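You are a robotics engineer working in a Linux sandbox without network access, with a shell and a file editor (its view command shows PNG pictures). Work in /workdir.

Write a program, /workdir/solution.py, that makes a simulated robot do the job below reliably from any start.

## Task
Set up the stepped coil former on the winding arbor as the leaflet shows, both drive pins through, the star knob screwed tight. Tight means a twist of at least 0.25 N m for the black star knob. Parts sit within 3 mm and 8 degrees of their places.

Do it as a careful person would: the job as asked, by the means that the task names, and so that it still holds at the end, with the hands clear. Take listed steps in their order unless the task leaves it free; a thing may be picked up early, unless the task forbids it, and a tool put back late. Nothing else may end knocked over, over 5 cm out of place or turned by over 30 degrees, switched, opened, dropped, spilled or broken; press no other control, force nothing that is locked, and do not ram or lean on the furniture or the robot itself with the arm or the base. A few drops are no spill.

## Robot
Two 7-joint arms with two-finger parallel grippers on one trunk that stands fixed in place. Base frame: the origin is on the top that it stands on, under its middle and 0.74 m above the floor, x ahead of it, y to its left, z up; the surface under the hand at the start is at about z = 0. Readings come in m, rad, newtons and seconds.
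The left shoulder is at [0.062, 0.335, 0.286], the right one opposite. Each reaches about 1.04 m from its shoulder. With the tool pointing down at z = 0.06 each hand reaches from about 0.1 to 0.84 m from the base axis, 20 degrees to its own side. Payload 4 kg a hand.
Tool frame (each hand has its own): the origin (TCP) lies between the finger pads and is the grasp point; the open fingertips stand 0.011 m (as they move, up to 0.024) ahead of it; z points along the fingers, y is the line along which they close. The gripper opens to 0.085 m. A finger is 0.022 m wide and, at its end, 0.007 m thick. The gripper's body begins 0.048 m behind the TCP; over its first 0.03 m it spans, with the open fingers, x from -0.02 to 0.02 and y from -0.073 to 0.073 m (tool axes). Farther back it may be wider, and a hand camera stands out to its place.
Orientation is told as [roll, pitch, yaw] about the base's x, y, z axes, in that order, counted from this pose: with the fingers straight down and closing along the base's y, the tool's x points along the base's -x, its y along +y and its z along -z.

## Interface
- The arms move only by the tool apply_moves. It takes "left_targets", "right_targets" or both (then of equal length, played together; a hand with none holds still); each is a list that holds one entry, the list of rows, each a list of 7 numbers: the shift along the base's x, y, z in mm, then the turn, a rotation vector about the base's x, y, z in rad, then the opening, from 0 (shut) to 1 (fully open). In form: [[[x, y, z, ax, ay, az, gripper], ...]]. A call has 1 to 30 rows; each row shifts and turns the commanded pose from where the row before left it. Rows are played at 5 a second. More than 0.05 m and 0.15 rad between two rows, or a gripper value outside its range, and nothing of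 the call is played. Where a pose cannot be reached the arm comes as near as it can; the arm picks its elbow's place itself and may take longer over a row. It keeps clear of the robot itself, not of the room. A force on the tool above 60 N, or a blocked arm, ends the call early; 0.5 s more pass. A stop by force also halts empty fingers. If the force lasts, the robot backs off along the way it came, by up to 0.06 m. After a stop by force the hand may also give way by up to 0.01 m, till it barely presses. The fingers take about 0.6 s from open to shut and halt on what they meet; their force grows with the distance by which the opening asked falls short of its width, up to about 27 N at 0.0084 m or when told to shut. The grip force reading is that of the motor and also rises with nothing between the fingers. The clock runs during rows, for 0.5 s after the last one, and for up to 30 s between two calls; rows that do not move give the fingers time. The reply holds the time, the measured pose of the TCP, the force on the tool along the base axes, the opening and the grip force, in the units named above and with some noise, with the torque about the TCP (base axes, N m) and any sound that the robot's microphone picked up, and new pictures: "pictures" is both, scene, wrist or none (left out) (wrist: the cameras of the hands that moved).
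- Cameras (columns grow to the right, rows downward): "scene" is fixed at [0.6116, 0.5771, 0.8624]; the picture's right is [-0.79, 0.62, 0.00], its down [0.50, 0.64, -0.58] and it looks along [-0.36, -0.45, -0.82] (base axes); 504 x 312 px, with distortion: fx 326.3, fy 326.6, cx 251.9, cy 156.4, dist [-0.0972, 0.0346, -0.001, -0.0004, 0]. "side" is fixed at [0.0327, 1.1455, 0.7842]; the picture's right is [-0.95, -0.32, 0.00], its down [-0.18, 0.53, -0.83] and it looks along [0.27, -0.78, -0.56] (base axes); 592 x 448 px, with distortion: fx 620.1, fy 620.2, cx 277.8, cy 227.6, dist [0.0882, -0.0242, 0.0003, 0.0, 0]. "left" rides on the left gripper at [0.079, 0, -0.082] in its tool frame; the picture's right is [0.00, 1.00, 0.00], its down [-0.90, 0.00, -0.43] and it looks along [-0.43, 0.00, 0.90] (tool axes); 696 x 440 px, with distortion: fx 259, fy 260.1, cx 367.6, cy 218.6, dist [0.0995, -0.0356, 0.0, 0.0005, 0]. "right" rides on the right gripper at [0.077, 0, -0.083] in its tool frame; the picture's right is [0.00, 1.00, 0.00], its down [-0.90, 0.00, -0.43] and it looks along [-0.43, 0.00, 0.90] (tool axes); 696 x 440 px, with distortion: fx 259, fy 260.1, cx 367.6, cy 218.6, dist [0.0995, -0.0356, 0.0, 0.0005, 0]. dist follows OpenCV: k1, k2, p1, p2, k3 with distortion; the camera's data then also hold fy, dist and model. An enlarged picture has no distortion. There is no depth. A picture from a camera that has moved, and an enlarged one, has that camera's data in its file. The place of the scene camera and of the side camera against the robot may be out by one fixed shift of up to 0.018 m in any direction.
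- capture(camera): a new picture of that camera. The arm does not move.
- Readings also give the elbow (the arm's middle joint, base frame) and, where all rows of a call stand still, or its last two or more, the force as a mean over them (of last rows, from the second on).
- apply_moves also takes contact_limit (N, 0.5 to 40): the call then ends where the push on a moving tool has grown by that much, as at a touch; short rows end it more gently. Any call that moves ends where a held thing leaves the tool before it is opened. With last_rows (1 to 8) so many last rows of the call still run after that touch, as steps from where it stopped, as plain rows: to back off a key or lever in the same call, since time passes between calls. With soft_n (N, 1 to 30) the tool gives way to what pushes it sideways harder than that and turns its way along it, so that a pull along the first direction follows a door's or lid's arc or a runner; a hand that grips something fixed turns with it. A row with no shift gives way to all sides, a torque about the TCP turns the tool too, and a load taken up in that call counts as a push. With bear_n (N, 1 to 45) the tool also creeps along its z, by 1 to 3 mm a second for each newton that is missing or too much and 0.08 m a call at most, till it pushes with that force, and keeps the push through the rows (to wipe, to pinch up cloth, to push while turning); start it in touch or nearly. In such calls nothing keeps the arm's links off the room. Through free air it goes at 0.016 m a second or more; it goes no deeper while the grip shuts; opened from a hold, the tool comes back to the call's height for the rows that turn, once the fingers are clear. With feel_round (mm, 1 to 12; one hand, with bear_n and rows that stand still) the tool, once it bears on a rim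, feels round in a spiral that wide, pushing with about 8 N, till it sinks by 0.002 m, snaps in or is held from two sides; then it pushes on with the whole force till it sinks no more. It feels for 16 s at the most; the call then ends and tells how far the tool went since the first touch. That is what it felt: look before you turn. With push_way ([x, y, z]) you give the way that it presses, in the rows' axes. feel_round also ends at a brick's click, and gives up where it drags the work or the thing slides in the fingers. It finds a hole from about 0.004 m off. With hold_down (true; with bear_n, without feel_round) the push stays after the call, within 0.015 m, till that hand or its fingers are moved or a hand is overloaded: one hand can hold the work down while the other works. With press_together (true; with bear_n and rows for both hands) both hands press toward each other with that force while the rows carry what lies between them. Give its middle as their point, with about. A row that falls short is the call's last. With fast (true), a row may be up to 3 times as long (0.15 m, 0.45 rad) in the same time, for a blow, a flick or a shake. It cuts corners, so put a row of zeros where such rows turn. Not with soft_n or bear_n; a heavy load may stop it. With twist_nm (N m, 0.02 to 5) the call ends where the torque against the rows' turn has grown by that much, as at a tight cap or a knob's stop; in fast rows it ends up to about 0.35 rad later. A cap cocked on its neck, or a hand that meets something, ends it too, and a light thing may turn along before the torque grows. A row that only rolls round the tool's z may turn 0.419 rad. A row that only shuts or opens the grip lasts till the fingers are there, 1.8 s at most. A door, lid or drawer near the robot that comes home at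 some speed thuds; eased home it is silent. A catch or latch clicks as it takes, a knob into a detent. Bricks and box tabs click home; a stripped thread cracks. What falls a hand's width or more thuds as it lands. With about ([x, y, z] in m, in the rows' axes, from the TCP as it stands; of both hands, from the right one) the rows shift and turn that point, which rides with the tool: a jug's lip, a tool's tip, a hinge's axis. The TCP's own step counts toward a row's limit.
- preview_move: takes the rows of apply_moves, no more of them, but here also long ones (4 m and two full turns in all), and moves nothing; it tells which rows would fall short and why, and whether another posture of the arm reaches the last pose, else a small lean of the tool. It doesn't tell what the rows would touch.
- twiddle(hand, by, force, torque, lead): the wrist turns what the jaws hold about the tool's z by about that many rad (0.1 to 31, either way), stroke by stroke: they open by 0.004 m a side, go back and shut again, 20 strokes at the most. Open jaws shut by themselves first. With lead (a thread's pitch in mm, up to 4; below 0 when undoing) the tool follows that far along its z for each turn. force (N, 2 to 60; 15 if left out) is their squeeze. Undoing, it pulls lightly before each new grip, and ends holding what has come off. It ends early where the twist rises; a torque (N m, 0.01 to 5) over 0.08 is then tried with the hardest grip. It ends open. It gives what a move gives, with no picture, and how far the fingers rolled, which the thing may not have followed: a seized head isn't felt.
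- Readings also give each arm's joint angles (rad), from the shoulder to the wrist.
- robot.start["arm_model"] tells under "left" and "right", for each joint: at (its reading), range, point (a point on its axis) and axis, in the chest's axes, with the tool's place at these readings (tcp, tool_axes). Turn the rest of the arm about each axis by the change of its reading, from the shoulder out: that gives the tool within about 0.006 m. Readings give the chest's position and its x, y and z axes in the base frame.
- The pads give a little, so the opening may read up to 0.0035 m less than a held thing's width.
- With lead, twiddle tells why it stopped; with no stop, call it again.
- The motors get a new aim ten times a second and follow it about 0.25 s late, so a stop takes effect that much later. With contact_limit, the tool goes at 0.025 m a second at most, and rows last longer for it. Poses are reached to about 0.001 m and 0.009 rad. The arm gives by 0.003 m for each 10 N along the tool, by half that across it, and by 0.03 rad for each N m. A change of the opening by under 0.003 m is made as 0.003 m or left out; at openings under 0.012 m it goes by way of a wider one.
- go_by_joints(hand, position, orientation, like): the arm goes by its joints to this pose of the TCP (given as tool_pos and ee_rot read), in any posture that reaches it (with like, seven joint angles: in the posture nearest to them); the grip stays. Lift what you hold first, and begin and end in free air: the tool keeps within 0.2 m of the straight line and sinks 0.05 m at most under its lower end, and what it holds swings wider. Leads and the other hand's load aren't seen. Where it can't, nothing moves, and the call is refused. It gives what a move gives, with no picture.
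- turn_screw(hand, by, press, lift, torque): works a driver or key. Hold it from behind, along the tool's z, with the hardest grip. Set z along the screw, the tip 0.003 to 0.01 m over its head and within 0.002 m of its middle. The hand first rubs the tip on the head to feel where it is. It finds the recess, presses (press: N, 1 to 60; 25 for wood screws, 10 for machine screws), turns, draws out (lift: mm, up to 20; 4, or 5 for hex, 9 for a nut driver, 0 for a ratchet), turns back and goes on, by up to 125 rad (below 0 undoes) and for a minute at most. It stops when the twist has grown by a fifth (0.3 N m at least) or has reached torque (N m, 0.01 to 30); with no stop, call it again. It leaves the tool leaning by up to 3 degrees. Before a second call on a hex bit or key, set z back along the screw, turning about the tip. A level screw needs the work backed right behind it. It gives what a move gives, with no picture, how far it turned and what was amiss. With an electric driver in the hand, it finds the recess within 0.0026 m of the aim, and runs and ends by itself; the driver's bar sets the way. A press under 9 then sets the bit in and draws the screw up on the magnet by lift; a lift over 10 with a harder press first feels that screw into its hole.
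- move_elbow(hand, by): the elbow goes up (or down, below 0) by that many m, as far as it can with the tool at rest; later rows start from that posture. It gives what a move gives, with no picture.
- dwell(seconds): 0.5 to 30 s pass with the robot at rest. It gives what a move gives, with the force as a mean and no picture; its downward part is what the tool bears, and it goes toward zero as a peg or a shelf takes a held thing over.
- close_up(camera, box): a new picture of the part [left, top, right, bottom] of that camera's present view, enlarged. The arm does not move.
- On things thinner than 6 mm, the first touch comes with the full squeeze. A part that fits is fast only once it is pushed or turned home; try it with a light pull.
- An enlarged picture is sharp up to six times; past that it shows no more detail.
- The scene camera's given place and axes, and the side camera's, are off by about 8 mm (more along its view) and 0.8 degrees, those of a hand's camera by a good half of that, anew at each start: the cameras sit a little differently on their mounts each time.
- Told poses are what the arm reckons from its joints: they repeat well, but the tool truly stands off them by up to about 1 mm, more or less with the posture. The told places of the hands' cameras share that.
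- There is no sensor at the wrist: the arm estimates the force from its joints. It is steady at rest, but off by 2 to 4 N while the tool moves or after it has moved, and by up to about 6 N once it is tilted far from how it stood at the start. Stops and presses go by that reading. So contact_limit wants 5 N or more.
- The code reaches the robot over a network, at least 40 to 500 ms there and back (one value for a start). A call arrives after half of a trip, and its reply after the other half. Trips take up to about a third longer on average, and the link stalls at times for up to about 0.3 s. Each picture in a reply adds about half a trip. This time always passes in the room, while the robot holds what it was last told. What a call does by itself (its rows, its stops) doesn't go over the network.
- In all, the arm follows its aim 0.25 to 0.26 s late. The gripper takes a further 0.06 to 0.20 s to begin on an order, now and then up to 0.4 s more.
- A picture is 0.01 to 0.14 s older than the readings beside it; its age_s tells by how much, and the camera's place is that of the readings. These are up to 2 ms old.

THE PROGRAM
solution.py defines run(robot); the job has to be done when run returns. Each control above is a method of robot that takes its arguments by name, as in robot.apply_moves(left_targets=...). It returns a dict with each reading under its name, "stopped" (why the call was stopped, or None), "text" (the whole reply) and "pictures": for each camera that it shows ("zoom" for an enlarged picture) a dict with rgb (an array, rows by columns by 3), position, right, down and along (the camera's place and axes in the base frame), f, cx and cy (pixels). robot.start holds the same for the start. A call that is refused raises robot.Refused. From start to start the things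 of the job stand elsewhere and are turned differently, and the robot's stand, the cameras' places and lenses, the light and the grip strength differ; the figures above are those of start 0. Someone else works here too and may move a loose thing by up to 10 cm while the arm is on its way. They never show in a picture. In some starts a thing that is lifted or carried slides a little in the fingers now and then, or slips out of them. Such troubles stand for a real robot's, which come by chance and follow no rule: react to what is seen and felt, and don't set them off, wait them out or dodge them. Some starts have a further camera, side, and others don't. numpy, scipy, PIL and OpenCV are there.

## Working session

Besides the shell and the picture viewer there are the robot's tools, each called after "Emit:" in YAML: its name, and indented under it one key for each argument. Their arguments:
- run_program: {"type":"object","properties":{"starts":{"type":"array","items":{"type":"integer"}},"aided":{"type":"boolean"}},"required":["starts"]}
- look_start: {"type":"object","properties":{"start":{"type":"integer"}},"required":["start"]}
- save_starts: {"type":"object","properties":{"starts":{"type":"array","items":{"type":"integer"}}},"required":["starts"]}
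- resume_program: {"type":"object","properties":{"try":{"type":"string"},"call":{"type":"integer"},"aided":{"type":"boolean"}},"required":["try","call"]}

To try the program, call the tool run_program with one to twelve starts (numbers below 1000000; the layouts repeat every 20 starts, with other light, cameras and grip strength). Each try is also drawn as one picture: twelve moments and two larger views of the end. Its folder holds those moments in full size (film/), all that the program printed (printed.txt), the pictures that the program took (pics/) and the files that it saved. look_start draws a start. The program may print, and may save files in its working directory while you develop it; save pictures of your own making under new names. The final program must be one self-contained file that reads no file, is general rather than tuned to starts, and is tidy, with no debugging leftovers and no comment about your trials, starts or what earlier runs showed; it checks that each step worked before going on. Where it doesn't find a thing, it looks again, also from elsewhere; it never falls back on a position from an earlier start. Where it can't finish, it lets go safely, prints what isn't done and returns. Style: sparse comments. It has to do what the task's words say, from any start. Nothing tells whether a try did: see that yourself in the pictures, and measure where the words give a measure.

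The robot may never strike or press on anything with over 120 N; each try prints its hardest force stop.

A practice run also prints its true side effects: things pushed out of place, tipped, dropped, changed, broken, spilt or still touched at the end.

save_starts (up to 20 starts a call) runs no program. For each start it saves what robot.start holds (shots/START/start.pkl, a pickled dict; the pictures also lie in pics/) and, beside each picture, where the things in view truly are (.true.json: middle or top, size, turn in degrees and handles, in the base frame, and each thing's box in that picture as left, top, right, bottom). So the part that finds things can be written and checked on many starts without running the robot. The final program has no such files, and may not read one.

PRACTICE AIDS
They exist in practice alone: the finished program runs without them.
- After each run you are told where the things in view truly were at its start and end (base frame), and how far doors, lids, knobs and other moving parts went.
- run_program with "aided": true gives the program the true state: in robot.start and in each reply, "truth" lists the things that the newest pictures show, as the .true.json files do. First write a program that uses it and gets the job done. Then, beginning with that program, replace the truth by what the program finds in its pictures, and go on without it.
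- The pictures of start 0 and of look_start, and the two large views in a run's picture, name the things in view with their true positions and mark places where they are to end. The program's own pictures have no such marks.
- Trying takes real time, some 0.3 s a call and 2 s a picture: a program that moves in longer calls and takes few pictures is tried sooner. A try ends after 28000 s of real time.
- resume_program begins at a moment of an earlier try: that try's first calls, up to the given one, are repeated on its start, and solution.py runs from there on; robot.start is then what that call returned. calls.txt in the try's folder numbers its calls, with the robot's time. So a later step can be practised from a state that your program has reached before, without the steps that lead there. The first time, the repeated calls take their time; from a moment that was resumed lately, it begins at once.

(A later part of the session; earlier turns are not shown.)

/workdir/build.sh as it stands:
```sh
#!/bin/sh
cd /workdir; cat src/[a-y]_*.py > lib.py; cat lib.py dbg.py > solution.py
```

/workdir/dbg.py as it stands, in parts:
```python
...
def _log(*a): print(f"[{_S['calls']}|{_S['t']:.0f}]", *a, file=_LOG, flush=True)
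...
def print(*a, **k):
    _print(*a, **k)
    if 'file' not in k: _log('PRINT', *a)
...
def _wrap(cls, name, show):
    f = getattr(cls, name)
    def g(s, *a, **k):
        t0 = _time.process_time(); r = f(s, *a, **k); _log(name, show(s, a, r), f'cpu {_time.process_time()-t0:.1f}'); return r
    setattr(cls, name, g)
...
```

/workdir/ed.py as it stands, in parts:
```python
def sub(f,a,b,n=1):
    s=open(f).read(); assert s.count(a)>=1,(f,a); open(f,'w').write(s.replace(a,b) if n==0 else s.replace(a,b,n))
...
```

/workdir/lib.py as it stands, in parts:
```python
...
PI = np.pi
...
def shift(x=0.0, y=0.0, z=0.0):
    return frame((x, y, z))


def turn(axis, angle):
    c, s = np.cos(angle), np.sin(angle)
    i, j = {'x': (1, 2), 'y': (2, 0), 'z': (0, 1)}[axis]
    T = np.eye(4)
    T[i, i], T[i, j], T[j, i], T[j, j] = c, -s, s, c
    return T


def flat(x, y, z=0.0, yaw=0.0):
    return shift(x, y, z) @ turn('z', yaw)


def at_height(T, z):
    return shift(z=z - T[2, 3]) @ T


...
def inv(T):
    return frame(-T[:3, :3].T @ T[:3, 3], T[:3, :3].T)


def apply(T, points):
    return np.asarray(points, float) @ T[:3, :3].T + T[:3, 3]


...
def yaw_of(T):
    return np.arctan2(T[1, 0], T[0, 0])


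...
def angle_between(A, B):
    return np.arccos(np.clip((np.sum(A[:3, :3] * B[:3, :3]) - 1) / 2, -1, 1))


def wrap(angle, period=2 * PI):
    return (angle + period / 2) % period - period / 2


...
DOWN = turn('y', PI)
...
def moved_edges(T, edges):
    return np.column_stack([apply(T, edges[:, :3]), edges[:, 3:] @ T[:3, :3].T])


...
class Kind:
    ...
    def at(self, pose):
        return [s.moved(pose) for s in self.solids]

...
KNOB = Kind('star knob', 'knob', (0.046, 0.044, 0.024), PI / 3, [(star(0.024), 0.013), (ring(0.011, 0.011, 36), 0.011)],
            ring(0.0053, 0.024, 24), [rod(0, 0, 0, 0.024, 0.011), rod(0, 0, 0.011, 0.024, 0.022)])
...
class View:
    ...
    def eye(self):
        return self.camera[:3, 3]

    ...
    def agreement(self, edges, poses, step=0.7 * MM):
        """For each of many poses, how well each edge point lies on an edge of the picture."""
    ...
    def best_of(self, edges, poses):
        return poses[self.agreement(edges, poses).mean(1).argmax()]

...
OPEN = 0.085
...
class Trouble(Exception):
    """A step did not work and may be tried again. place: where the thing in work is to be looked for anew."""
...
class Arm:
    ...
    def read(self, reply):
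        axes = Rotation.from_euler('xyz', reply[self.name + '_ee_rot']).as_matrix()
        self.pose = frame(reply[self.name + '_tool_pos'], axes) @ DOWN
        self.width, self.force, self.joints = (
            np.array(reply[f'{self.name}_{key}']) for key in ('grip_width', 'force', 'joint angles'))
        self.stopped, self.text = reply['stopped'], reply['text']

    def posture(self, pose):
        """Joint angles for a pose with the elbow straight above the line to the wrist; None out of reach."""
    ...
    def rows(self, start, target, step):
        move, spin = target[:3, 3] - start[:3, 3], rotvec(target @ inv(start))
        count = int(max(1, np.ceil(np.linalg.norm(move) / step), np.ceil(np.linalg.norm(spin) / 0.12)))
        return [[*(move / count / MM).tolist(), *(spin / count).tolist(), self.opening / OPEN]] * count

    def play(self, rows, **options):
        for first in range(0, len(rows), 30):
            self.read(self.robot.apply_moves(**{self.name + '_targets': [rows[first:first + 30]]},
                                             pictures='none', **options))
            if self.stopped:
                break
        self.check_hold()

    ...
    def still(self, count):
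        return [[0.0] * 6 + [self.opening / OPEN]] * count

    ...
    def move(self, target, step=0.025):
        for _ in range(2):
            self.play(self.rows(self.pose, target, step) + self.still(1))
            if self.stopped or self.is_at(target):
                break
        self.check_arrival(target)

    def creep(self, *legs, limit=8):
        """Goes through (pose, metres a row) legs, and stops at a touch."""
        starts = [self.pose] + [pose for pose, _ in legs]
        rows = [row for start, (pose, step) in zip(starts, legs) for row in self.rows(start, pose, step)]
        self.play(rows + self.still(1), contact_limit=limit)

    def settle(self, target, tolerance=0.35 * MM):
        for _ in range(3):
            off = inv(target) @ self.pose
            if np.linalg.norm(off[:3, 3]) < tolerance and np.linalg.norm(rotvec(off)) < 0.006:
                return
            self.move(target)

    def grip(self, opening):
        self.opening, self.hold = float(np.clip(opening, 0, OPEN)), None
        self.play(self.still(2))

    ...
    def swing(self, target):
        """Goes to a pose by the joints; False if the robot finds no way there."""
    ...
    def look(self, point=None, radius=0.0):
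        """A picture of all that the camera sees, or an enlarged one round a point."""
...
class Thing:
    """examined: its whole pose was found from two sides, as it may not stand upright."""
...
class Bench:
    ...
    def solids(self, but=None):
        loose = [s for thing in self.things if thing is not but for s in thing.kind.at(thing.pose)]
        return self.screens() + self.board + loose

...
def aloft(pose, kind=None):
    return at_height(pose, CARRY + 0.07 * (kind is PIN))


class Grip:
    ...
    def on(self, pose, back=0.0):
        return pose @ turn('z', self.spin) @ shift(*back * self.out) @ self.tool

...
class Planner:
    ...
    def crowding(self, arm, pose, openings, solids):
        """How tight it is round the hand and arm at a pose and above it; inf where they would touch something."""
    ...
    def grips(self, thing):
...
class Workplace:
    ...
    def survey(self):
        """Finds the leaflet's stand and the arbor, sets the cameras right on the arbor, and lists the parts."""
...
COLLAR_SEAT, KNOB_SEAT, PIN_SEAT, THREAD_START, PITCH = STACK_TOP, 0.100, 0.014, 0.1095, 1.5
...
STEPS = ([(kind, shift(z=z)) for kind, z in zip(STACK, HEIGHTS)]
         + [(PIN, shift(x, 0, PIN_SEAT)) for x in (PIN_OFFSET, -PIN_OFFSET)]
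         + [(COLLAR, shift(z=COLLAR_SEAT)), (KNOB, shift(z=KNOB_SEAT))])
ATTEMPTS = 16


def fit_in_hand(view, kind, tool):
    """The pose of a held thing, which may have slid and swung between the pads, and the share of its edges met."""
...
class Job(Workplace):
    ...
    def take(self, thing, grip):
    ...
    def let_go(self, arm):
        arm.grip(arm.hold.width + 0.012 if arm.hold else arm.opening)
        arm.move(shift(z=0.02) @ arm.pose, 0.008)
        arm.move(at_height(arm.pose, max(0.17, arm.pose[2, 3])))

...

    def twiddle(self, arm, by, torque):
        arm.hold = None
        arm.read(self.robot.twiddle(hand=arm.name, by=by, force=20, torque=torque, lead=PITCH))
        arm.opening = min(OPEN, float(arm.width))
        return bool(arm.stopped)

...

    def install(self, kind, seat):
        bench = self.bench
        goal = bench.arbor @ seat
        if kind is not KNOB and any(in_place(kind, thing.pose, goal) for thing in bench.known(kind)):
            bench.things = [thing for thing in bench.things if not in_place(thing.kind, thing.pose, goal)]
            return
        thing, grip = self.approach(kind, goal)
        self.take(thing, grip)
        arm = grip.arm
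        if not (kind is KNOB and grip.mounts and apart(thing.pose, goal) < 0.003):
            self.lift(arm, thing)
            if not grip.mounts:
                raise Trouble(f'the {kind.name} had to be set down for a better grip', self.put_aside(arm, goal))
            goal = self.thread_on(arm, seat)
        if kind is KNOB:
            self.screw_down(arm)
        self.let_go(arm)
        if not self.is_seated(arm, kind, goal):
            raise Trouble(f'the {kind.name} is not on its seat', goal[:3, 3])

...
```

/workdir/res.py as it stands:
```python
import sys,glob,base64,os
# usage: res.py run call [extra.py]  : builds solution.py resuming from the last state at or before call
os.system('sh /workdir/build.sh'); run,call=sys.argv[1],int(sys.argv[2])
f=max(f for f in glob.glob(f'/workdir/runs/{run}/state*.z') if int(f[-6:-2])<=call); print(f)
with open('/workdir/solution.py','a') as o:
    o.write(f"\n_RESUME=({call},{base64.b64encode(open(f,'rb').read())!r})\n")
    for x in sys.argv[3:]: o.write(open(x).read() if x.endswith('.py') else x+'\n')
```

```bash
cd /workdir && cat > x_tq3.py <<'EOF'
def _test(robot):
    job = Job(robot); job.survey(); b = job.bench; b.mounted = list(STEPS[:10]); b.things = []
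    a, l = job.arms
    def knob():
        v = a.look(apply(b.arbor, (0, 0, .12)), .05)
        return [t['yaw'] for t in _S['truth'] if 'knob' in t['name'] or 'arbor' in t['name']]
    def roll(x, n=1, **k):
        r = robot.apply_moves(right_targets=[[[0, 0, 0, 0, 0, -x, a.opening / OPEN]] * n + [[0] * 6 + [a.opening / OPEN]]], pictures='none', **k); a.read(r); return r['right_wrist_torque'][2]
    base = max((b.arbor @ turn('z', s) for s in (0, PI)), key=lambda T: T[1, 0])
    hold = base @ shift(0.042, 0, 0.046) @ turn('y', 1.3) @ DOWN
    print('posture', l.posture(hold), l.posture(shift(z=.2) @ hold), job.planner.crowding(l, hold, [.056, .08], b.solids()))
    pre = shift(0, .03, .16) @ hold
    l.move(at_height(l.pose, .35)); print(l.swing(pre)); l.grip(.08); l.move(shift(0, .03, 0) @ hold); l.creep((hold, .004)); l.grip(0); print('left', l.width, l.stopped)
    over = flat(*b.arbor[:2, 3], .26, -1.57) @ DOWN
    print(a.swing(over)); a.grip(OPEN); print('before', knob())
    robot.capture(camera='scene')
    th = Thing(KNOB, flat(*b.arbor[:2, 3], KNOB_SEAT), np.inf, True); v = a.look(th.place, .05)
    th.pose = v.best_of(KNOB.edges, np.array([th.pose @ turn('z', x) for x in np.arange(0, 1.05, .02)])); b.things = [th]
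    g = min((c for c in job.planner.grips(th) if c[1].arm is a and c[1].mounts), key=lambda c: c[0] + angle_between(c[1].on(th.pose), a.pose))[1]; g.opening = g.width + .02
    a.move(aloft(g.on(th.pose)))
    job.take(th, g); a.hold = None
    print('gripped', knob(), f'{np.degrees(yaw_of(a.pose)):.1f}')
    for tq in (.3, .38, .38, .45, .45, .55, .55, .7, .7, .9, .9, 1.2, 1.5, 2):
        r = robot.twiddle(hand='right', by=.8, force=20, torque=tq, lead=PITCH); a.read(r)
        print(tq, r['stopped'], r.get('fingers rolled'), r.get('strokes'), [x for x in r['text'].split('\n') if 'sound' in x or 'heard' in x], knob(), f'hand {np.degrees(yaw_of(a.pose)):.1f}', a.pose[2, 3])
    a.grip(.06); job.let_go(a); print('after', knob())
    l.grip(.08)
EOF
python res.py 027_start100 433 x_tq3.py; tail -3 runs/027_start100/calls.txt | cut -c1-200; sed -n 428,436p runs/027_start100/calls.txt | cut -c1-150
```

```text
/workdir/runs/027_start100/state0372.z
431 931.1 s close_up
432 933.0 s apply_moves
433 944.0 s go_by_joints
428 928.2 s apply_moves
429 929.3 s apply_moves
430 930.9 s apply_moves
431 931.1 s close_up
432 933.0 s apply_moves
433 944.0 s go_by_joints
```

Emit:
resume_program:
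  try: "027_start100"
  call: 433
  aided: true

```text
start 100: the program ran to its end; ended at 1153 s after 55 calls; force stops 0; side effects: none; picture: runs/035_start100/film.png
truly, at the start (base frame, m): large cheek plate middle [0.272, 0.289, 0.019], turned -98.0 degrees; large former block middle [0.396, -0.366, 0.007], turned 13.0 degrees; large cheek plate middle [0.382, 0.419, 0.019], turned -98.0 degrees; medium former block middle [0.459, 0.095, 0.007], turned 86.0 degrees; medium cheek plate middle [0.293, 0.432, 0.019], turned -98.0 degrees; small former block middle [0.098, -0.048, 0.007], turned 48.0 degrees; small cheek plate middle [0.361, 0.276, 0.019], turned -98.0 degrees; red-headed drive pin middle [0.4, -0.063, 0.046], turned -90.0 degrees; red-headed drive pin middle [0.4, -0.107, 0.046], turned -90.0 degrees; brass collar middle [0.18, 0.191, 0.008], turned 162.0 degrees; black star knob middle [0.074, -0.204, 0.012], turned 130.0 degrees; winding arbor middle [0.32, 0.09, 0.058], turned -90.0 degrees; coil former leaflet middle [0.608, 0.044, 0.133], turned -95.0 degrees; small black-ended wire reel middle [0.66, 0.62, 0.04], turned -90.0 degrees; small blue-ended wire reel middle [0.645, 0.52, 0.031], turned -90.0 degrees; ribbed plywood board middle [0.327, 0.354, 0.008], turned -98.0 degrees
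truly, at the end (base frame, m): large cheek plate middle [0.318, 0.094, 0.024], turned -91.0 degrees; large former block middle [0.318, 0.094, 0.034], turned 89.0 degrees; large cheek plate middle [0.318, 0.094, 0.043], turned 90.0 degrees; medium former block middle [0.318, 0.094, 0.053], turned 90.0 degrees; medium cheek plate middle [0.318, 0.094, 0.062], turned 89.0 degrees; small former block middle [0.318, 0.094, 0.072], turned -90.0 degrees; small cheek plate middle [0.318, 0.094, 0.081], turned -91.0 degrees; red-headed drive pin middle [0.318, 0.115, 0.056], turned -121.0 degrees; red-headed drive pin middle [0.318, 0.073, 0.056], turned -30.0 degrees; brass collar middle [0.318, 0.093, 0.091], turned 162.0 degrees; black star knob middle [0.318, 0.094, 0.111], turned -94.0 degrees; winding arbor middle [0.318, 0.094, 0.058], turned -91.0 degrees; ribbed plywood board middle [0.327, 0.354, 0.008], turned -98.0 degrees; coil former leaflet middle [0.608, 0.044, 0.133], turned -95.0 degrees
posture [-0.4  1.2  0.   2.3 -1.3  1.2 -2.7] [-0.4  0.6  0.   2.4 -1.2  1.4  3. ] inf
True
left 0.056 None
True
before [2.0, -90.0]
gripped [2.0, -90.0] 63.0
0.3 the twist at the wrist rose to the torque asked for 0.017 2 [] [-1.0, -90.0] hand 60.8 0.13
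0.38 the twist at the wrist rose to the torque asked for 0.017 2 [] [-8.0, -90.0] hand 55.3 0.1297
0.38 the twist at the wrist rose to the torque asked for 0.401 2 [] [-37.0, -90.0] hand 27.1 0.1292
0.45 the twist at the wrist rose to the torque asked for 0.105 2 [] [-51.0, -91.0] hand 17.9 0.1287
0.45 the twist at the wrist rose to the torque asked for 0.017 2 [] [-51.0, -91.0] hand 15.5 0.1285
0.55 the twist at the wrist rose to the torque asked for 0.017 2 [] [-51.0, -91.0] hand 12.8 0.1285
0.55 the twist at the wrist rose to the torque asked for 0.332 2 [] [-59.0, -91.0] hand -12.9 0.1281
0.7 the twist at the wrist rose to the torque asked for 0.017 2 [] [-61.0, -90.0] hand -14.7 0.1275
0.7 the twist at the wrist rose to the torque asked for 0.017 2 [] [-63.0, -90.0] hand -16.9 0.1276
0.9 the twist at the wrist rose to the torque asked for 0.017 2 [] [-67.0, -90.0] hand -22.1 0.1273
0.9 the twist at the wrist rose to the torque asked for 0.017 2 [] [-72.0, -90.0] hand -26.8 0.1272
1.2 the twist at the wrist rose to the torque asked for 0.0 2 [] [-85.0, -91.0] hand -42.2 0.1268
1.5 None 0.803 1 [] [-93.0, -91.0] hand -87.8 0.1267
2 None 0.803 1 [] [-94.0, -91.0] hand -133.5 0.1268
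after [-94.0, -91.0]
```

```bash
cd /workdir && python - <<'EOF'
s=open('x_tq3.py').read()
head=s[:s.index("    job.take(th, g)")]
tail='''    a.grip(g.opening); at = g.on(th.pose)
    a.move(shift(z=.03) @ at); a.move(at, .005)
    roll(-.1, 9); base = []
    for i in range(15):
        base.append([roll(.0174) for _ in range(8)]); print('free', f'{np.degrees(yaw_of(a.pose)):.1f} {np.mean(base[-1]):.2f} +- {np.std(base[-1])/2.7:.2f}')
    a.move(at); a.settle(at); a.grip(0); print('gripped', knob(), f'{np.degrees(yaw_of(a.pose)):.1f}', a.width)
    roll(-.05, 18); print('undone', knob(), f'{np.degrees(yaw_of(a.pose)):.1f}')
    for i in range(15):
        rec = [roll(.0174) for _ in range(8)]; rest = [robot.dwell(seconds=.5)['right_wrist_torque'][2] for _ in range(8)]
        print(f'{np.degrees(yaw_of(a.pose)):.1f}', knob(), f'{np.mean(rec):.2f} +- {np.std(rec)/2.7:.2f} net {np.mean(rec) - np.mean(base[i]):.2f} rest {np.mean(rest):.2f} +- {np.std(rest)/2.7:.2f}', a.width)
    roll(-.05, 25); print('undone', knob(), f'{np.degrees(yaw_of(a.pose)):.1f}')
    a.grip(.052); l.grip(.08); print('left open', knob())
    for tq in (.55, .55, .55, .7, .7, .7):
        r = robot.twiddle(hand='right', by=.4, force=20, torque=tq, lead=PITCH); a.read(r)
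        print(tq, r['stopped'], r.get('fingers rolled'), r.get('strokes'), knob(), f'hand {np.degrees(yaw_of(a.pose)):.1f}', a.pose[2, 3])
        if abs(knob()[1] + 90) > 8: break
    a.grip(.06); job.let_go(a); print('after', knob())
'''
open('x_tq4.py','w').write(head+tail)
EOF
python res.py 027_start100 433 x_tq4.py
```

```text
/workdir/runs/027_start100/state0372.z
```

Emit:
resume_program:
  try: "027_start100"
  call: 433
  aided: true

```text
start 100: the program ran to its end; ended at 1453 s after 419 calls; force stops 0; side effects: fm cheek is still touched; picture: runs/036_start100/film.png
truly, at the start (base frame, m): large cheek plate middle [0.272, 0.289, 0.019], turned -98.0 degrees; large former block middle [0.396, -0.366, 0.007], turned 13.0 degrees; large cheek plate middle [0.382, 0.419, 0.019], turned -98.0 degrees; medium former block middle [0.459, 0.095, 0.007], turned 86.0 degrees; medium cheek plate middle [0.293, 0.432, 0.019], turned -98.0 degrees; small former block middle [0.098, -0.048, 0.007], turned 48.0 degrees; small cheek plate middle [0.361, 0.276, 0.019], turned -98.0 degrees; red-headed drive pin middle [0.4, -0.063, 0.046], turned -90.0 degrees; red-headed drive pin middle [0.4, -0.107, 0.046], turned -90.0 degrees; brass collar middle [0.18, 0.191, 0.008], turned 162.0 degrees; black star knob middle [0.074, -0.204, 0.012], turned 130.0 degrees; winding arbor middle [0.32, 0.09, 0.058], turned -90.0 degrees; coil former leaflet middle [0.608, 0.044, 0.133], turned -95.0 degrees; small black-ended wire reel middle [0.66, 0.62, 0.04], turned -90.0 degrees; small blue-ended wire reel middle [0.645, 0.52, 0.031], turned -90.0 degrees; ribbed plywood board middle [0.327, 0.354, 0.008], turned -98.0 degrees
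truly, at the end (base frame, m): large cheek plate middle [0.323, 0.092, 0.024], turned -106.0 degrees; large former block middle [0.323, 0.092, 0.034], turned 74.0 degrees; large cheek plate middle [0.324, 0.092, 0.043], turned 74.0 degrees; medium former block middle [0.324, 0.092, 0.053], turned 74.0 degrees; medium cheek plate middle [0.324, 0.092, 0.062], turned 74.0 degrees; small former block middle [0.323, 0.092, 0.072], turned -106.0 degrees; small cheek plate middle [0.324, 0.092, 0.081], turned -106.0 degrees; red-headed drive pin middle [0.33, 0.112, 0.056], turned -137.0 degrees; red-headed drive pin middle [0.317, 0.072, 0.056], turned -46.0 degrees; brass collar middle [0.323, 0.091, 0.092], turned 145.0 degrees; black star knob middle [0.324, 0.092, 0.112], turned -44.0 degrees; winding arbor middle [0.324, 0.092, 0.058], turned -106.0 degrees; ribbed plywood board middle [0.327, 0.354, 0.008], turned -98.0 degrees; coil former leaflet middle [0.608, 0.044, 0.133], turned -95.0 degrees
posture [-0.4  1.2  0.   2.3 -1.3  1.2 -2.7] [-0.4  0.6  0.   2.4 -1.2  1.4  3. ] inf
True
left 0.056 None
True
before [2.0, -90.0]
free 108.3 -0.01 +- 0.01
free 100.5 0.02 +- 0.01
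free 92.3 0.06 +- 0.02
free 84.4 0.07 +- 0.02
free 76.4 0.14 +- 0.02
free 68.5 0.19 +- 0.02
free 60.3 0.01 +- 0.03
free 52.4 0.06 +- 0.02
free 44.4 0.11 +- 0.02
free 36.4 -0.01 +- 0.02
free 28.4 -0.07 +- 0.01
free 20.4 -0.09 +- 0.01
free 12.4 0.06 +- 0.03
free 4.4 0.03 +- 0.02
free -3.6 -0.02 +- 0.02
gripped [2.0, -90.0] 64.6 0.044
undone [53.0, -90.0] 115.6
108.2 [46.0, -90.0] 0.04 +- 0.02 net 0.05 rest 0.09 +- 0.01 0.044
100.0 [37.0, -90.0] 0.17 +- 0.02 net 0.15 rest 0.14 +- 0.02 0.044
92.1 [30.0, -90.0] 0.24 +- 0.02 net 0.18 rest 0.05 +- 0.03 0.044
84.2 [22.0, -90.0] 0.22 +- 0.02 net 0.16 rest 0.11 +- 0.04 0.044
76.2 [14.0, -90.0] 0.36 +- 0.04 net 0.23 rest 0.12 +- 0.09 0.044
68.4 [6.0, -90.0] 0.30 +- 0.04 net 0.11 rest 0.11 +- 0.03 0.044
60.5 [-1.0, -90.0] 0.28 +- 0.05 net 0.27 rest 0.17 +- 0.03 0.044
52.8 [-7.0, -89.0] 0.42 +- 0.01 net 0.36 rest 0.09 +- 0.08 0.044
44.8 [-11.0, -90.0] 0.42 +- 0.06 net 0.30 rest 0.40 +- 0.06 0.044
36.5 [-12.0, -89.0] 0.32 +- 0.05 net 0.34 rest 0.01 +- 0.05 0.0432
28.9 [-18.0, -90.0] 0.38 +- 0.05 net 0.45 rest 0.16 +- 0.07 0.0428
21.2 [-24.0, -90.0] 0.45 +- 0.06 net 0.53 rest 0.35 +- 0.08 0.0424
13.2 [-31.0, -90.0] 0.47 +- 0.05 net 0.40 rest 0.32 +- 0.05 0.0424
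5.1 [-38.0, -90.0] 0.75 +- 0.06 net 0.72 rest 0.53 +- 0.10 0.0428
-2.5 [-45.0, -90.0] 0.65 +- 0.08 net 0.67 rest 0.41 +- 0.07 0.0428
undone [22.0, -89.0] 67.0
left open [22.0, -89.0]
0.55 None 0.401 1 [-1.0, -92.0] hand 44.5 0.1311
0.55 None 0.401 1 [-23.0, -96.0] hand 21.4 0.1312
0.55 None 0.401 1 [-44.0, -106.0] hand -1.4 0.1321
after [-44.0, -106.0]
```

```bash
cd /workdir && python - <<'EOF'
s=open('x_tq3.py').read()
head=s[:s.index("    base = max(")]
mid=s[s.index("    over = flat("):s.index("    job.take(th, g)")].replace("    robot.capture(camera='scene')\n","")
tail='''    job.take(th, g); a.hold = None; at = a.pose
    print('gripped', knob(), f'{np.degrees(yaw_of(a.pose)):.1f}', a.width)
    for mode in ('shift', 'bear'):
        roll(-.05, 12 if mode == 'shift' else 22); print(mode, 'undone', knob(), f'{np.degrees(yaw_of(a.pose)):.1f}')
        kw = dict(bear_n=18) if mode == 'bear' else {}
        if mode == 'shift': a.play([[0, 0, -2, 0, 0, 0, 0]] * 3 + a.still(2))
        for i in range(11):
            rec = [roll(.0174, **kw) for _ in range(8)]; k = knob()
            print(f'{np.degrees(yaw_of(a.pose)):.1f}', k, f'{np.mean(rec):.2f} +- {np.std(rec)/2.7:.2f}', a.width, a.force, f'z {a.pose[2, 3]*1e3:.1f}')
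            if abs(k[1] + 90) > 6 or k[0] < -42: break
        a.grip(.06); a.move(at_height(a.pose, at[2, 3]))
        k = knob(); a.move(flat(*at[:3, 3], yaw_of(at) + wrap(np.radians(k[0] - 2), PI / 3)) @ turn('y', PI) @ turn('z', PI) if False else shift(*at[:3, 3]) @ turn('z', np.radians(k[0] - 2)) @ shift(*-at[:3, 3]) @ at); a.grip(0); print('regrip', knob(), a.width)
    a.grip(.06); job.let_go(a); print('after', knob())
'''
open('x_tq5.py','w').write(head+mid+tail)
EOF
python res.py 027_start100 433 x_tq5.py
```

```text
/workdir/runs/027_start100/state0372.z
```

Emit:
resume_program:
  try: "027_start100"
  call: 433
  aided: true

```text
start 100: the program ran to its end; ended at 1204 s after 233 calls; force stops 0; side effects: none; picture: runs/037_start100/film.png
truly, at the start (base frame, m): large cheek plate middle [0.272, 0.289, 0.019], turned -98.0 degrees; large former block middle [0.396, -0.366, 0.007], turned 13.0 degrees; large cheek plate middle [0.382, 0.419, 0.019], turned -98.0 degrees; medium former block middle [0.459, 0.095, 0.007], turned 86.0 degrees; medium cheek plate middle [0.293, 0.432, 0.019], turned -98.0 degrees; small former block middle [0.098, -0.048, 0.007], turned 48.0 degrees; small cheek plate middle [0.361, 0.276, 0.019], turned -98.0 degrees; red-headed drive pin middle [0.4, -0.063, 0.046], turned -90.0 degrees; red-headed drive pin middle [0.4, -0.107, 0.046], turned -90.0 degrees; brass collar middle [0.18, 0.191, 0.008], turned 162.0 degrees; black star knob middle [0.074, -0.204, 0.012], turned 130.0 degrees; winding arbor middle [0.32, 0.09, 0.058], turned -90.0 degrees; coil former leaflet middle [0.608, 0.044, 0.133], turned -95.0 degrees; small black-ended wire reel middle [0.66, 0.62, 0.04], turned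 -90.0 degrees; small blue-ended wire reel middle [0.645, 0.52, 0.031], turned -90.0 degrees; ribbed plywood board middle [0.327, 0.354, 0.008], turned -98.0 degrees
truly, at the end (base frame, m): large cheek plate middle [0.321, 0.091, 0.024], turned -93.0 degrees; large former block middle [0.321, 0.091, 0.034], turned 87.0 degrees; large cheek plate middle [0.321, 0.091, 0.043], turned 88.0 degrees; medium former block middle [0.321, 0.091, 0.053], turned 88.0 degrees; medium cheek plate middle [0.321, 0.091, 0.062], turned 87.0 degrees; small former block middle [0.321, 0.091, 0.072], turned -92.0 degrees; small cheek plate middle [0.321, 0.091, 0.081], turned -93.0 degrees; red-headed drive pin middle [0.322, 0.112, 0.056], turned -124.0 degrees; red-headed drive pin middle [0.32, 0.07, 0.056], turned -33.0 degrees; brass collar middle [0.321, 0.091, 0.092], turned 158.0 degrees; black star knob middle [0.321, 0.091, 0.112], turned -36.0 degrees; winding arbor middle [0.321, 0.091, 0.058], turned -93.0 degrees; coil former leaflet middle [0.608, 0.044, 0.133], turned -95.0 degrees; ribbed plywood board middle [0.327, 0.354, 0.008], turned -98.0 degrees
True
before [2.0, -90.0]
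gripped [2.0, -90.0] 62.7 0.044
shift undone [36.0, -90.0] 96.7
89.4 [29.0, -90.0] 0.11 +- 0.02 0.044 [-1.8 -3.2 14.3] z 130.7
81.3 [21.0, -90.0] 0.20 +- 0.03 0.044 [-1.9 -1.3 13.4] z 130.7
73.5 [14.0, -90.0] 0.25 +- 0.05 0.044 [-2.1 -2.5 12.9] z 130.6
65.6 [6.0, -90.0] 0.31 +- 0.04 0.044 [-1.3 -2.9 13.6] z 130.3
57.9 [0.0, -90.0] 0.45 +- 0.05 0.044 [-2.8 -1.8 11.9] z 130.0
49.8 [-4.0, -90.0] 0.45 +- 0.02 0.0436 [-2.1 -1.  11. ] z 128.8
41.9 [-5.0, -91.0] 0.39 +- 0.05 0.0428 [-1.8  0.2  9.5] z 128.2
33.8 [-11.0, -91.0] 0.41 +- 0.06 0.0424 [-1.2  1.7  5.6] z 127.8
26.0 [-18.0, -91.0] 0.51 +- 0.04 0.0424 [-1.  -0.5  7.3] z 127.6
18.1 [-25.0, -91.0] 0.60 +- 0.07 0.0428 [-0.5  1.2  7.5] z 127.5
10.4 [-31.0, -92.0] 0.59 +- 0.03 0.0428 [-1.7  0.3  8.3] z 127.4
regrip [-31.0, -92.0] 0.044
bear undone [18.0, -91.0] 92.3
84.8 [10.0, -91.0] 0.13 +- 0.04 0.0424 [-0.6 -3.9 18.3] z 131.3
77.0 [3.0, -91.0] 0.23 +- 0.05 0.0424 [-1.7 -5.5 18.5] z 131.0
69.2 [-5.0, -91.0] 0.21 +- 0.06 0.0424 [-1.3 -4.8 18.5] z 130.7
61.6 [-12.0, -92.0] 0.31 +- 0.03 0.0428 [-2.  -5.6 18.6] z 130.4
53.7 [-19.0, -92.0] 0.34 +- 0.04 0.0428 [-0.5 -4.  17.3] z 130.0
45.9 [-26.0, -92.0] 0.52 +- 0.04 0.0428 [-0.9 -3.4 16.9] z 129.8
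37.6 [-29.0, -92.0] 0.55 +- 0.03 0.0436 [-1.2 -3.4 17.6] z 128.2
29.9 [-31.0, -92.0] 0.52 +- 0.02 0.044 [ 0.1 -3.  18. ] z 126.9
21.4 [-32.0, -92.0] 0.37 +- 0.02 0.0436 [ 1.3 -2.4 17.5] z 124.9
13.5 [-32.0, -92.0] 0.42 +- 0.07 0.0424 [ 1.8 -1.8 18.1] z 123.2
6.2 [-36.0, -93.0] 0.82 +- 0.02 0.0428 [ 2.8 -1.6 17.1] z 122.6
regrip [-36.0, -93.0] 0.044
after [-36.0, -93.0]
```

```bash
cd /workdir && cp lib.py old/lib_pre_tighten.py && cat ed.py && python - <<'EOF'
from ed import *
sub(C, """        self.width, self.force, self.joints = (
            np.array(reply[f'{self.name}_{key}']) for key in ('grip_width', 'force', 'joint angles'))""",
"""        self.width, self.force, self.torque, self.joints = (
            np.array(reply[f'{self.name}_{key}']) for key in ('grip_width', 'force', 'wrist_torque', 'joint angles'))""")
s = open(G).read()
a, b = s.index("    def twiddle(self"), s.index("    def install(self")
s = s[:a] + '''    def stack_turn(self, arm):
        """How far the stack has been turned along with the knob."""
        arbor, angles = self.bench.arbor, np.arange(-0.2, 0.8, 0.01)
        view = arm.look(apply(arbor, (0, 0, 0.06)), 0.08)
        edges = np.vstack([moved_edges(seat, kind.outline) for kind, seat in STEPS if kind.family == 'plate'])
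        return angles[view.agreement(edges, np.array([arbor @ turn('z', -a) for a in angles])).mean(1).argmax()]

    def wring(self, arm):
        """One slow stroke on the knob, bearing down so that the arbor stays put.
        Tells the most twist that was felt, and whether the arbor gave way."""
        floor, readings, twist, gave_way = arm.pose[2, 3] - PRESS, [], 0.0, False
        arm.grip(0)
        arm.play(arm.rows(arm.pose, at_height(arm.pose, floor), 0.002) + arm.still(2))
        while len(readings) < 60 and twist < TWIST_AIM and arm.force[2] > 6 and not (arm.stopped or gave_way):
            arm.play(arm.rows(np.eye(4), turn('z', -0.02), 1) + arm.still(1))
            readings.append(arm.torque[2])
            twist = max(twist, sum(readings[-12:]) / 12)
            gave_way = len(readings) % 10 == 0 and twist > 0.2 and self.stack_turn(arm) > 0.1
        arm.play(arm.rows(at_height(arm.pose, floor), arm.pose, 0.002) + arm.still(1))
        arm.grip(KNOB.length + 0.008)
        return twist, gave_way

    def tighten(self, arm):
        start, most = arm.pose, 0.0
        for _ in range(4):
            twist, gave_way = self.wring(arm)
            most = max(most, twist)
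            if most > TWIST_AIM or gave_way:
                break
            arm.move(start @ turn('z', wrap(yaw_of(inv(start) @ arm.pose), KNOB.period)))
        print(f'The knob took a twist of {most:.2f} N m.')
        return most > TWIST_ENOUGH

    def screw_down(self, arm):
        """Runs the knob down by half turns until it bears, then tightens it."""
        start, arm.hold = arm.pose, None
        for _ in range(24):
            arm.read(self.robot.twiddle(hand=arm.name, by=3.0, force=20, torque=0.15, lead=PITCH))
            bears, arm.opening = arm.stopped, min(OPEN, float(arm.width))
            arm.move(at_height(start, arm.pose[2, 3]))
            if bears:
                break
        if not (bears and self.tighten(arm)):
            raise Trouble('the knob does not get tight', self.bench.arbor[:3, 3])

''' + s[b:]
s = s.replace("ATTEMPTS = 16\n", """ATTEMPTS = 16
PRESS = 0.007  # the arm's give under the push on the knob
TWIST_AIM, TWIST_ENOUGH = 0.5, 0.38  # well over the 0.25 N m asked, as the wrist's reading is rough
""")
open(G, 'w').write(s)
EOF
cat >> dbg.py <<'EOF'
_wring, _play = Job.wring, Arm.play
def _pl(s, *a, **k):
    _play(s, *a, **k)
    if 'tw' in _S: _S['tw'].append((s.torque[2], s.force[2], s.width * 1e3))
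def _wr(s, arm):
    _S['tw'] = []; y0, z0 = yaw_of(arm.pose), arm.pose[2, 3]; r = _wring(s, arm); t = np.array(_S.pop('tw'))[2:-2]
    _log('wring', arm.name, r, len(t), f'z {z0*1e3:.1f}->{arm.pose[2,3]*1e3:.1f}', ' '.join('%.2f/%.0f/%.1f' % tuple(t[i:i + 6].mean(0)) for i in range(0, len(t), 6)))
    return r
Job.wring, Arm.play = _wr, _pl
_wrap(Job, 'stack_turn', lambda s, a, r: f"{np.degrees(r):.1f} {[t['yaw'] for t in _S['truth'] if 'knob' in t['name'] or 'arbor' in t['name']]}")
EOF
grep -a "STEP\|twiddle" runs/027_start100/log.txt | tail -18 | cut -c1-100; ls runs/027_start100/state*|tail -3; python res.py 027_start100 372
```

```text
def sub(f,a,b,n=1):
    s=open(f).read(); assert s.count(a)>=1,(f,a); open(f,'w').write(s.replace(a,b) if n==0 else s.replace(a,b,n))
def between(f,a,b,new):
    s=open(f).read(); i=s.index(a); j=s.index(b,i); open(f,'w').write(s[:i]+new+s[j:])
A,B,C,D,E,F,G=['/workdir/src/'+n+'.py' for n in 'a_geom b_vis c_arm d_bench e_plan f_work g_job'.split()]
[342|617] STEP brass collar
[372|657] STEP star knob
[400|718]   twiddle 3.002 2 [319.9  89.7 138.4] [0.199, 0.443, -0.712, 2.049, 0.401, 0.778, 1.119] [
[402|734]   twiddle 3.002 2 [320.2  90.2 138.1] [0.201, 0.44, -0.703, 2.054, 0.393, 0.768, 1.126] [0
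[404|749]   twiddle 3.002 2 [321.   90.2 137.8] [0.204, 0.44, -0.696, 2.053, 0.389, 0.766, 1.136] [1
[406|765]   twiddle 3.002 2 [320.7  89.7 136.6] [0.218, 0.442, -0.686, 2.053, 0.391, 0.768, 1.124] [
[408|780]   twiddle 3.002 2 [320.6  89.9 136.6] [0.227, 0.438, -0.677, 2.053, 0.391, 0.766, 1.122] [
[410|795]   twiddle 3.002 2 [320.2  90.3 136. ] [0.218, 0.438, -0.681, 2.059, 0.387, 0.757, 1.14] [1
[412|811]   twiddle 3.002 2 [319.4  89.1 134.8] [0.227, 0.442, -0.677, 2.058, 0.391, 0.757, 1.122] [
[414|826]   twiddle 3.002 2 [321.5  91.  134.4] [0.223, 0.443, -0.675, 2.056, 0.394, 0.761, 1.136] [
[416|841]   twiddle 3.002 2 [320.4  90.7 134.3] [0.223, 0.443, -0.677, 2.056, 0.389, 0.761, 1.131] [
[418|857]   twiddle 3.002 2 [319.6  89.5 133.6] [0.22, 0.445, -0.681, 2.058, 0.387, 0.754, 1.136] [0
[420|872]   twiddle 3.002 2 [320.4  90.4 133. ] [0.222, 0.449, -0.677, 2.054, 0.389, 0.759, 1.134] [
[422|888]   twiddle 3.002 2 [319.9  89.6 132.6] [0.23, 0.449, -0.674, 2.056, 0.394, 0.757, 1.122] [1
[424|910]   call twiddle the twist at the wrist rose to the torque asked for []
[424|910]   twiddle 1.606 3 [320.   90.2 131.7] [0.644, 0.356, -0.112, 2.086, 0.047, 0.684, -0.635] 
[426|926]   call twiddle the twist at the wrist rose to the torque asked for []
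[426|926]   twiddle 0.192 2 [320.4  90.2 132.2] [0.735, 0.356, 0.005, 2.077, -0.021, 0.7, -1.026] [-
runs/027_start100/state0313.z
runs/027_start100/state0342.z
runs/027_start100/state0372.z
/workdir/runs/027_start100/state0372.z
```

Emit:
resume_program:
  try: "027_start100"
  call: 372
  aided: true

```text
start 100: the program ran to its end; ended at 1031 s after 145 calls; force stops 0; side effects: none; picture: runs/038_start100/film.png
truly, at the start (base frame, m): large cheek plate middle [0.272, 0.289, 0.019], turned -98.0 degrees; large former block middle [0.396, -0.366, 0.007], turned 13.0 degrees; large cheek plate middle [0.382, 0.419, 0.019], turned -98.0 degrees; medium former block middle [0.459, 0.095, 0.007], turned 86.0 degrees; medium cheek plate middle [0.293, 0.432, 0.019], turned -98.0 degrees; small former block middle [0.098, -0.048, 0.007], turned 48.0 degrees; small cheek plate middle [0.361, 0.276, 0.019], turned -98.0 degrees; red-headed drive pin middle [0.4, -0.063, 0.046], turned -90.0 degrees; red-headed drive pin middle [0.4, -0.107, 0.046], turned -90.0 degrees; brass collar middle [0.18, 0.191, 0.008], turned 162.0 degrees; black star knob middle [0.074, -0.204, 0.012], turned 130.0 degrees; winding arbor middle [0.32, 0.09, 0.058], turned -90.0 degrees; coil former leaflet middle [0.608, 0.044, 0.133], turned -95.0 degrees; small black-ended wire reel middle [0.66, 0.62, 0.04], turned -90.0 degrees; small blue-ended wire reel middle [0.645, 0.52, 0.031], turned -90.0 degrees; ribbed plywood board middle [0.327, 0.354, 0.008], turned -98.0 degrees
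truly, at the end (base frame, m): large cheek plate middle [0.32, 0.09, 0.024], turned -91.0 degrees; large former block middle [0.32, 0.09, 0.034], turned 88.0 degrees; large cheek plate middle [0.32, 0.09, 0.043], turned 88.0 degrees; medium former block middle [0.32, 0.09, 0.053], turned 88.0 degrees; medium cheek plate middle [0.32, 0.09, 0.062], turned 88.0 degrees; small former block middle [0.32, 0.09, 0.072], turned -92.0 degrees; small cheek plate middle [0.32, 0.09, 0.081], turned -92.0 degrees; red-headed drive pin middle [0.321, 0.111, 0.056], turned -123.0 degrees; red-headed drive pin middle [0.319, 0.069, 0.056], turned -32.0 degrees; brass collar middle [0.32, 0.089, 0.092], turned 160.0 degrees; black star knob middle [0.32, 0.09, 0.112], turned -22.0 degrees
The knob took a twist of 0.55 N m.
The coil former is set up and the knob is tight.
```

```bash
cd /workdir; r=$(ls runs | tail -1); grep -a "wring\|stack_turn\|PRINT\|is_seated" runs/$r/log.txt | cut -c1-260
```

```text
[447|939]   look v006_stack_turn left
[447|939] stack_turn 1.7 [14.0, -90.0] cpu 0.1
[458|951]   look v007_stack_turn left
[458|951] stack_turn 1.7 [4.0, -90.0] cpu 0.1
[469|962]   look v008_stack_turn left
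[469|962] stack_turn 1.1 [-2.0, -91.0] cpu 0.1
[480|974]   look v009_stack_turn left
[480|974] stack_turn 0.6 [-3.0, -91.0] cpu 0.1
[491|986]   look v010_stack_turn left
[491|986] stack_turn 1.1 [-12.0, -91.0] cpu 0.1
[493|989] wring left (np.float64(0.4533333333333333), np.False_) 60 z 131.9->128.9 0.18/16/43.6 0.24/17/43.6 0.23/18/43.6 0.24/17/43.6 0.45/16/43.7 0.45/13/44.0 0.36/13/44.0 0.40/10/43.6 0.33/8/42.9 0.42/8/42.5
[507|1007]   look v011_stack_turn left
[507|1007] stack_turn 2.9 [-21.0, -91.0] cpu 0.1
[510|1012] wring left (np.float64(0.5541666666666666), False) 11 z 131.9->130.5 0.57/15/42.5 0.65/16/42.8
[510|1012] PRINT The knob took a twist of 0.55 N m.
[515|1017]   look v012_is_seated left
[515|1017]     fit is_seated star knob 0.95 d [ 0.4  0.2 -0.5] [-0.1  0.  -1.7] -> [320.1  90.   99.9] y-82.5 l0.1 err [ 0.2  0.  -0.1] -60.5 tilt 0
[515|1017] is_seated star knob True cpu 0.1
[515|1017] PRINT The coil former is set up and the knob is tight.
```

```bash
cd /workdir && python - <<'EOF'
from ed import *
sub(G, """        start, most = arm.pose, 0.0
""", """        start, most = arm.pose, 0.0
        self.bench.arbor = self.bench.arbor @ turn('z', -self.stack_turn(arm))
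""")
sub(G, "TWIST_AIM, TWIST_ENOUGH = 0.5, 0.38", "TWIST_AIM, TWIST_ENOUGH = 0.5, 0.36")
EOF
sh build.sh; python -c "import ast;ast.parse(open('solution.py').read())"
```

```text
(no output)
```

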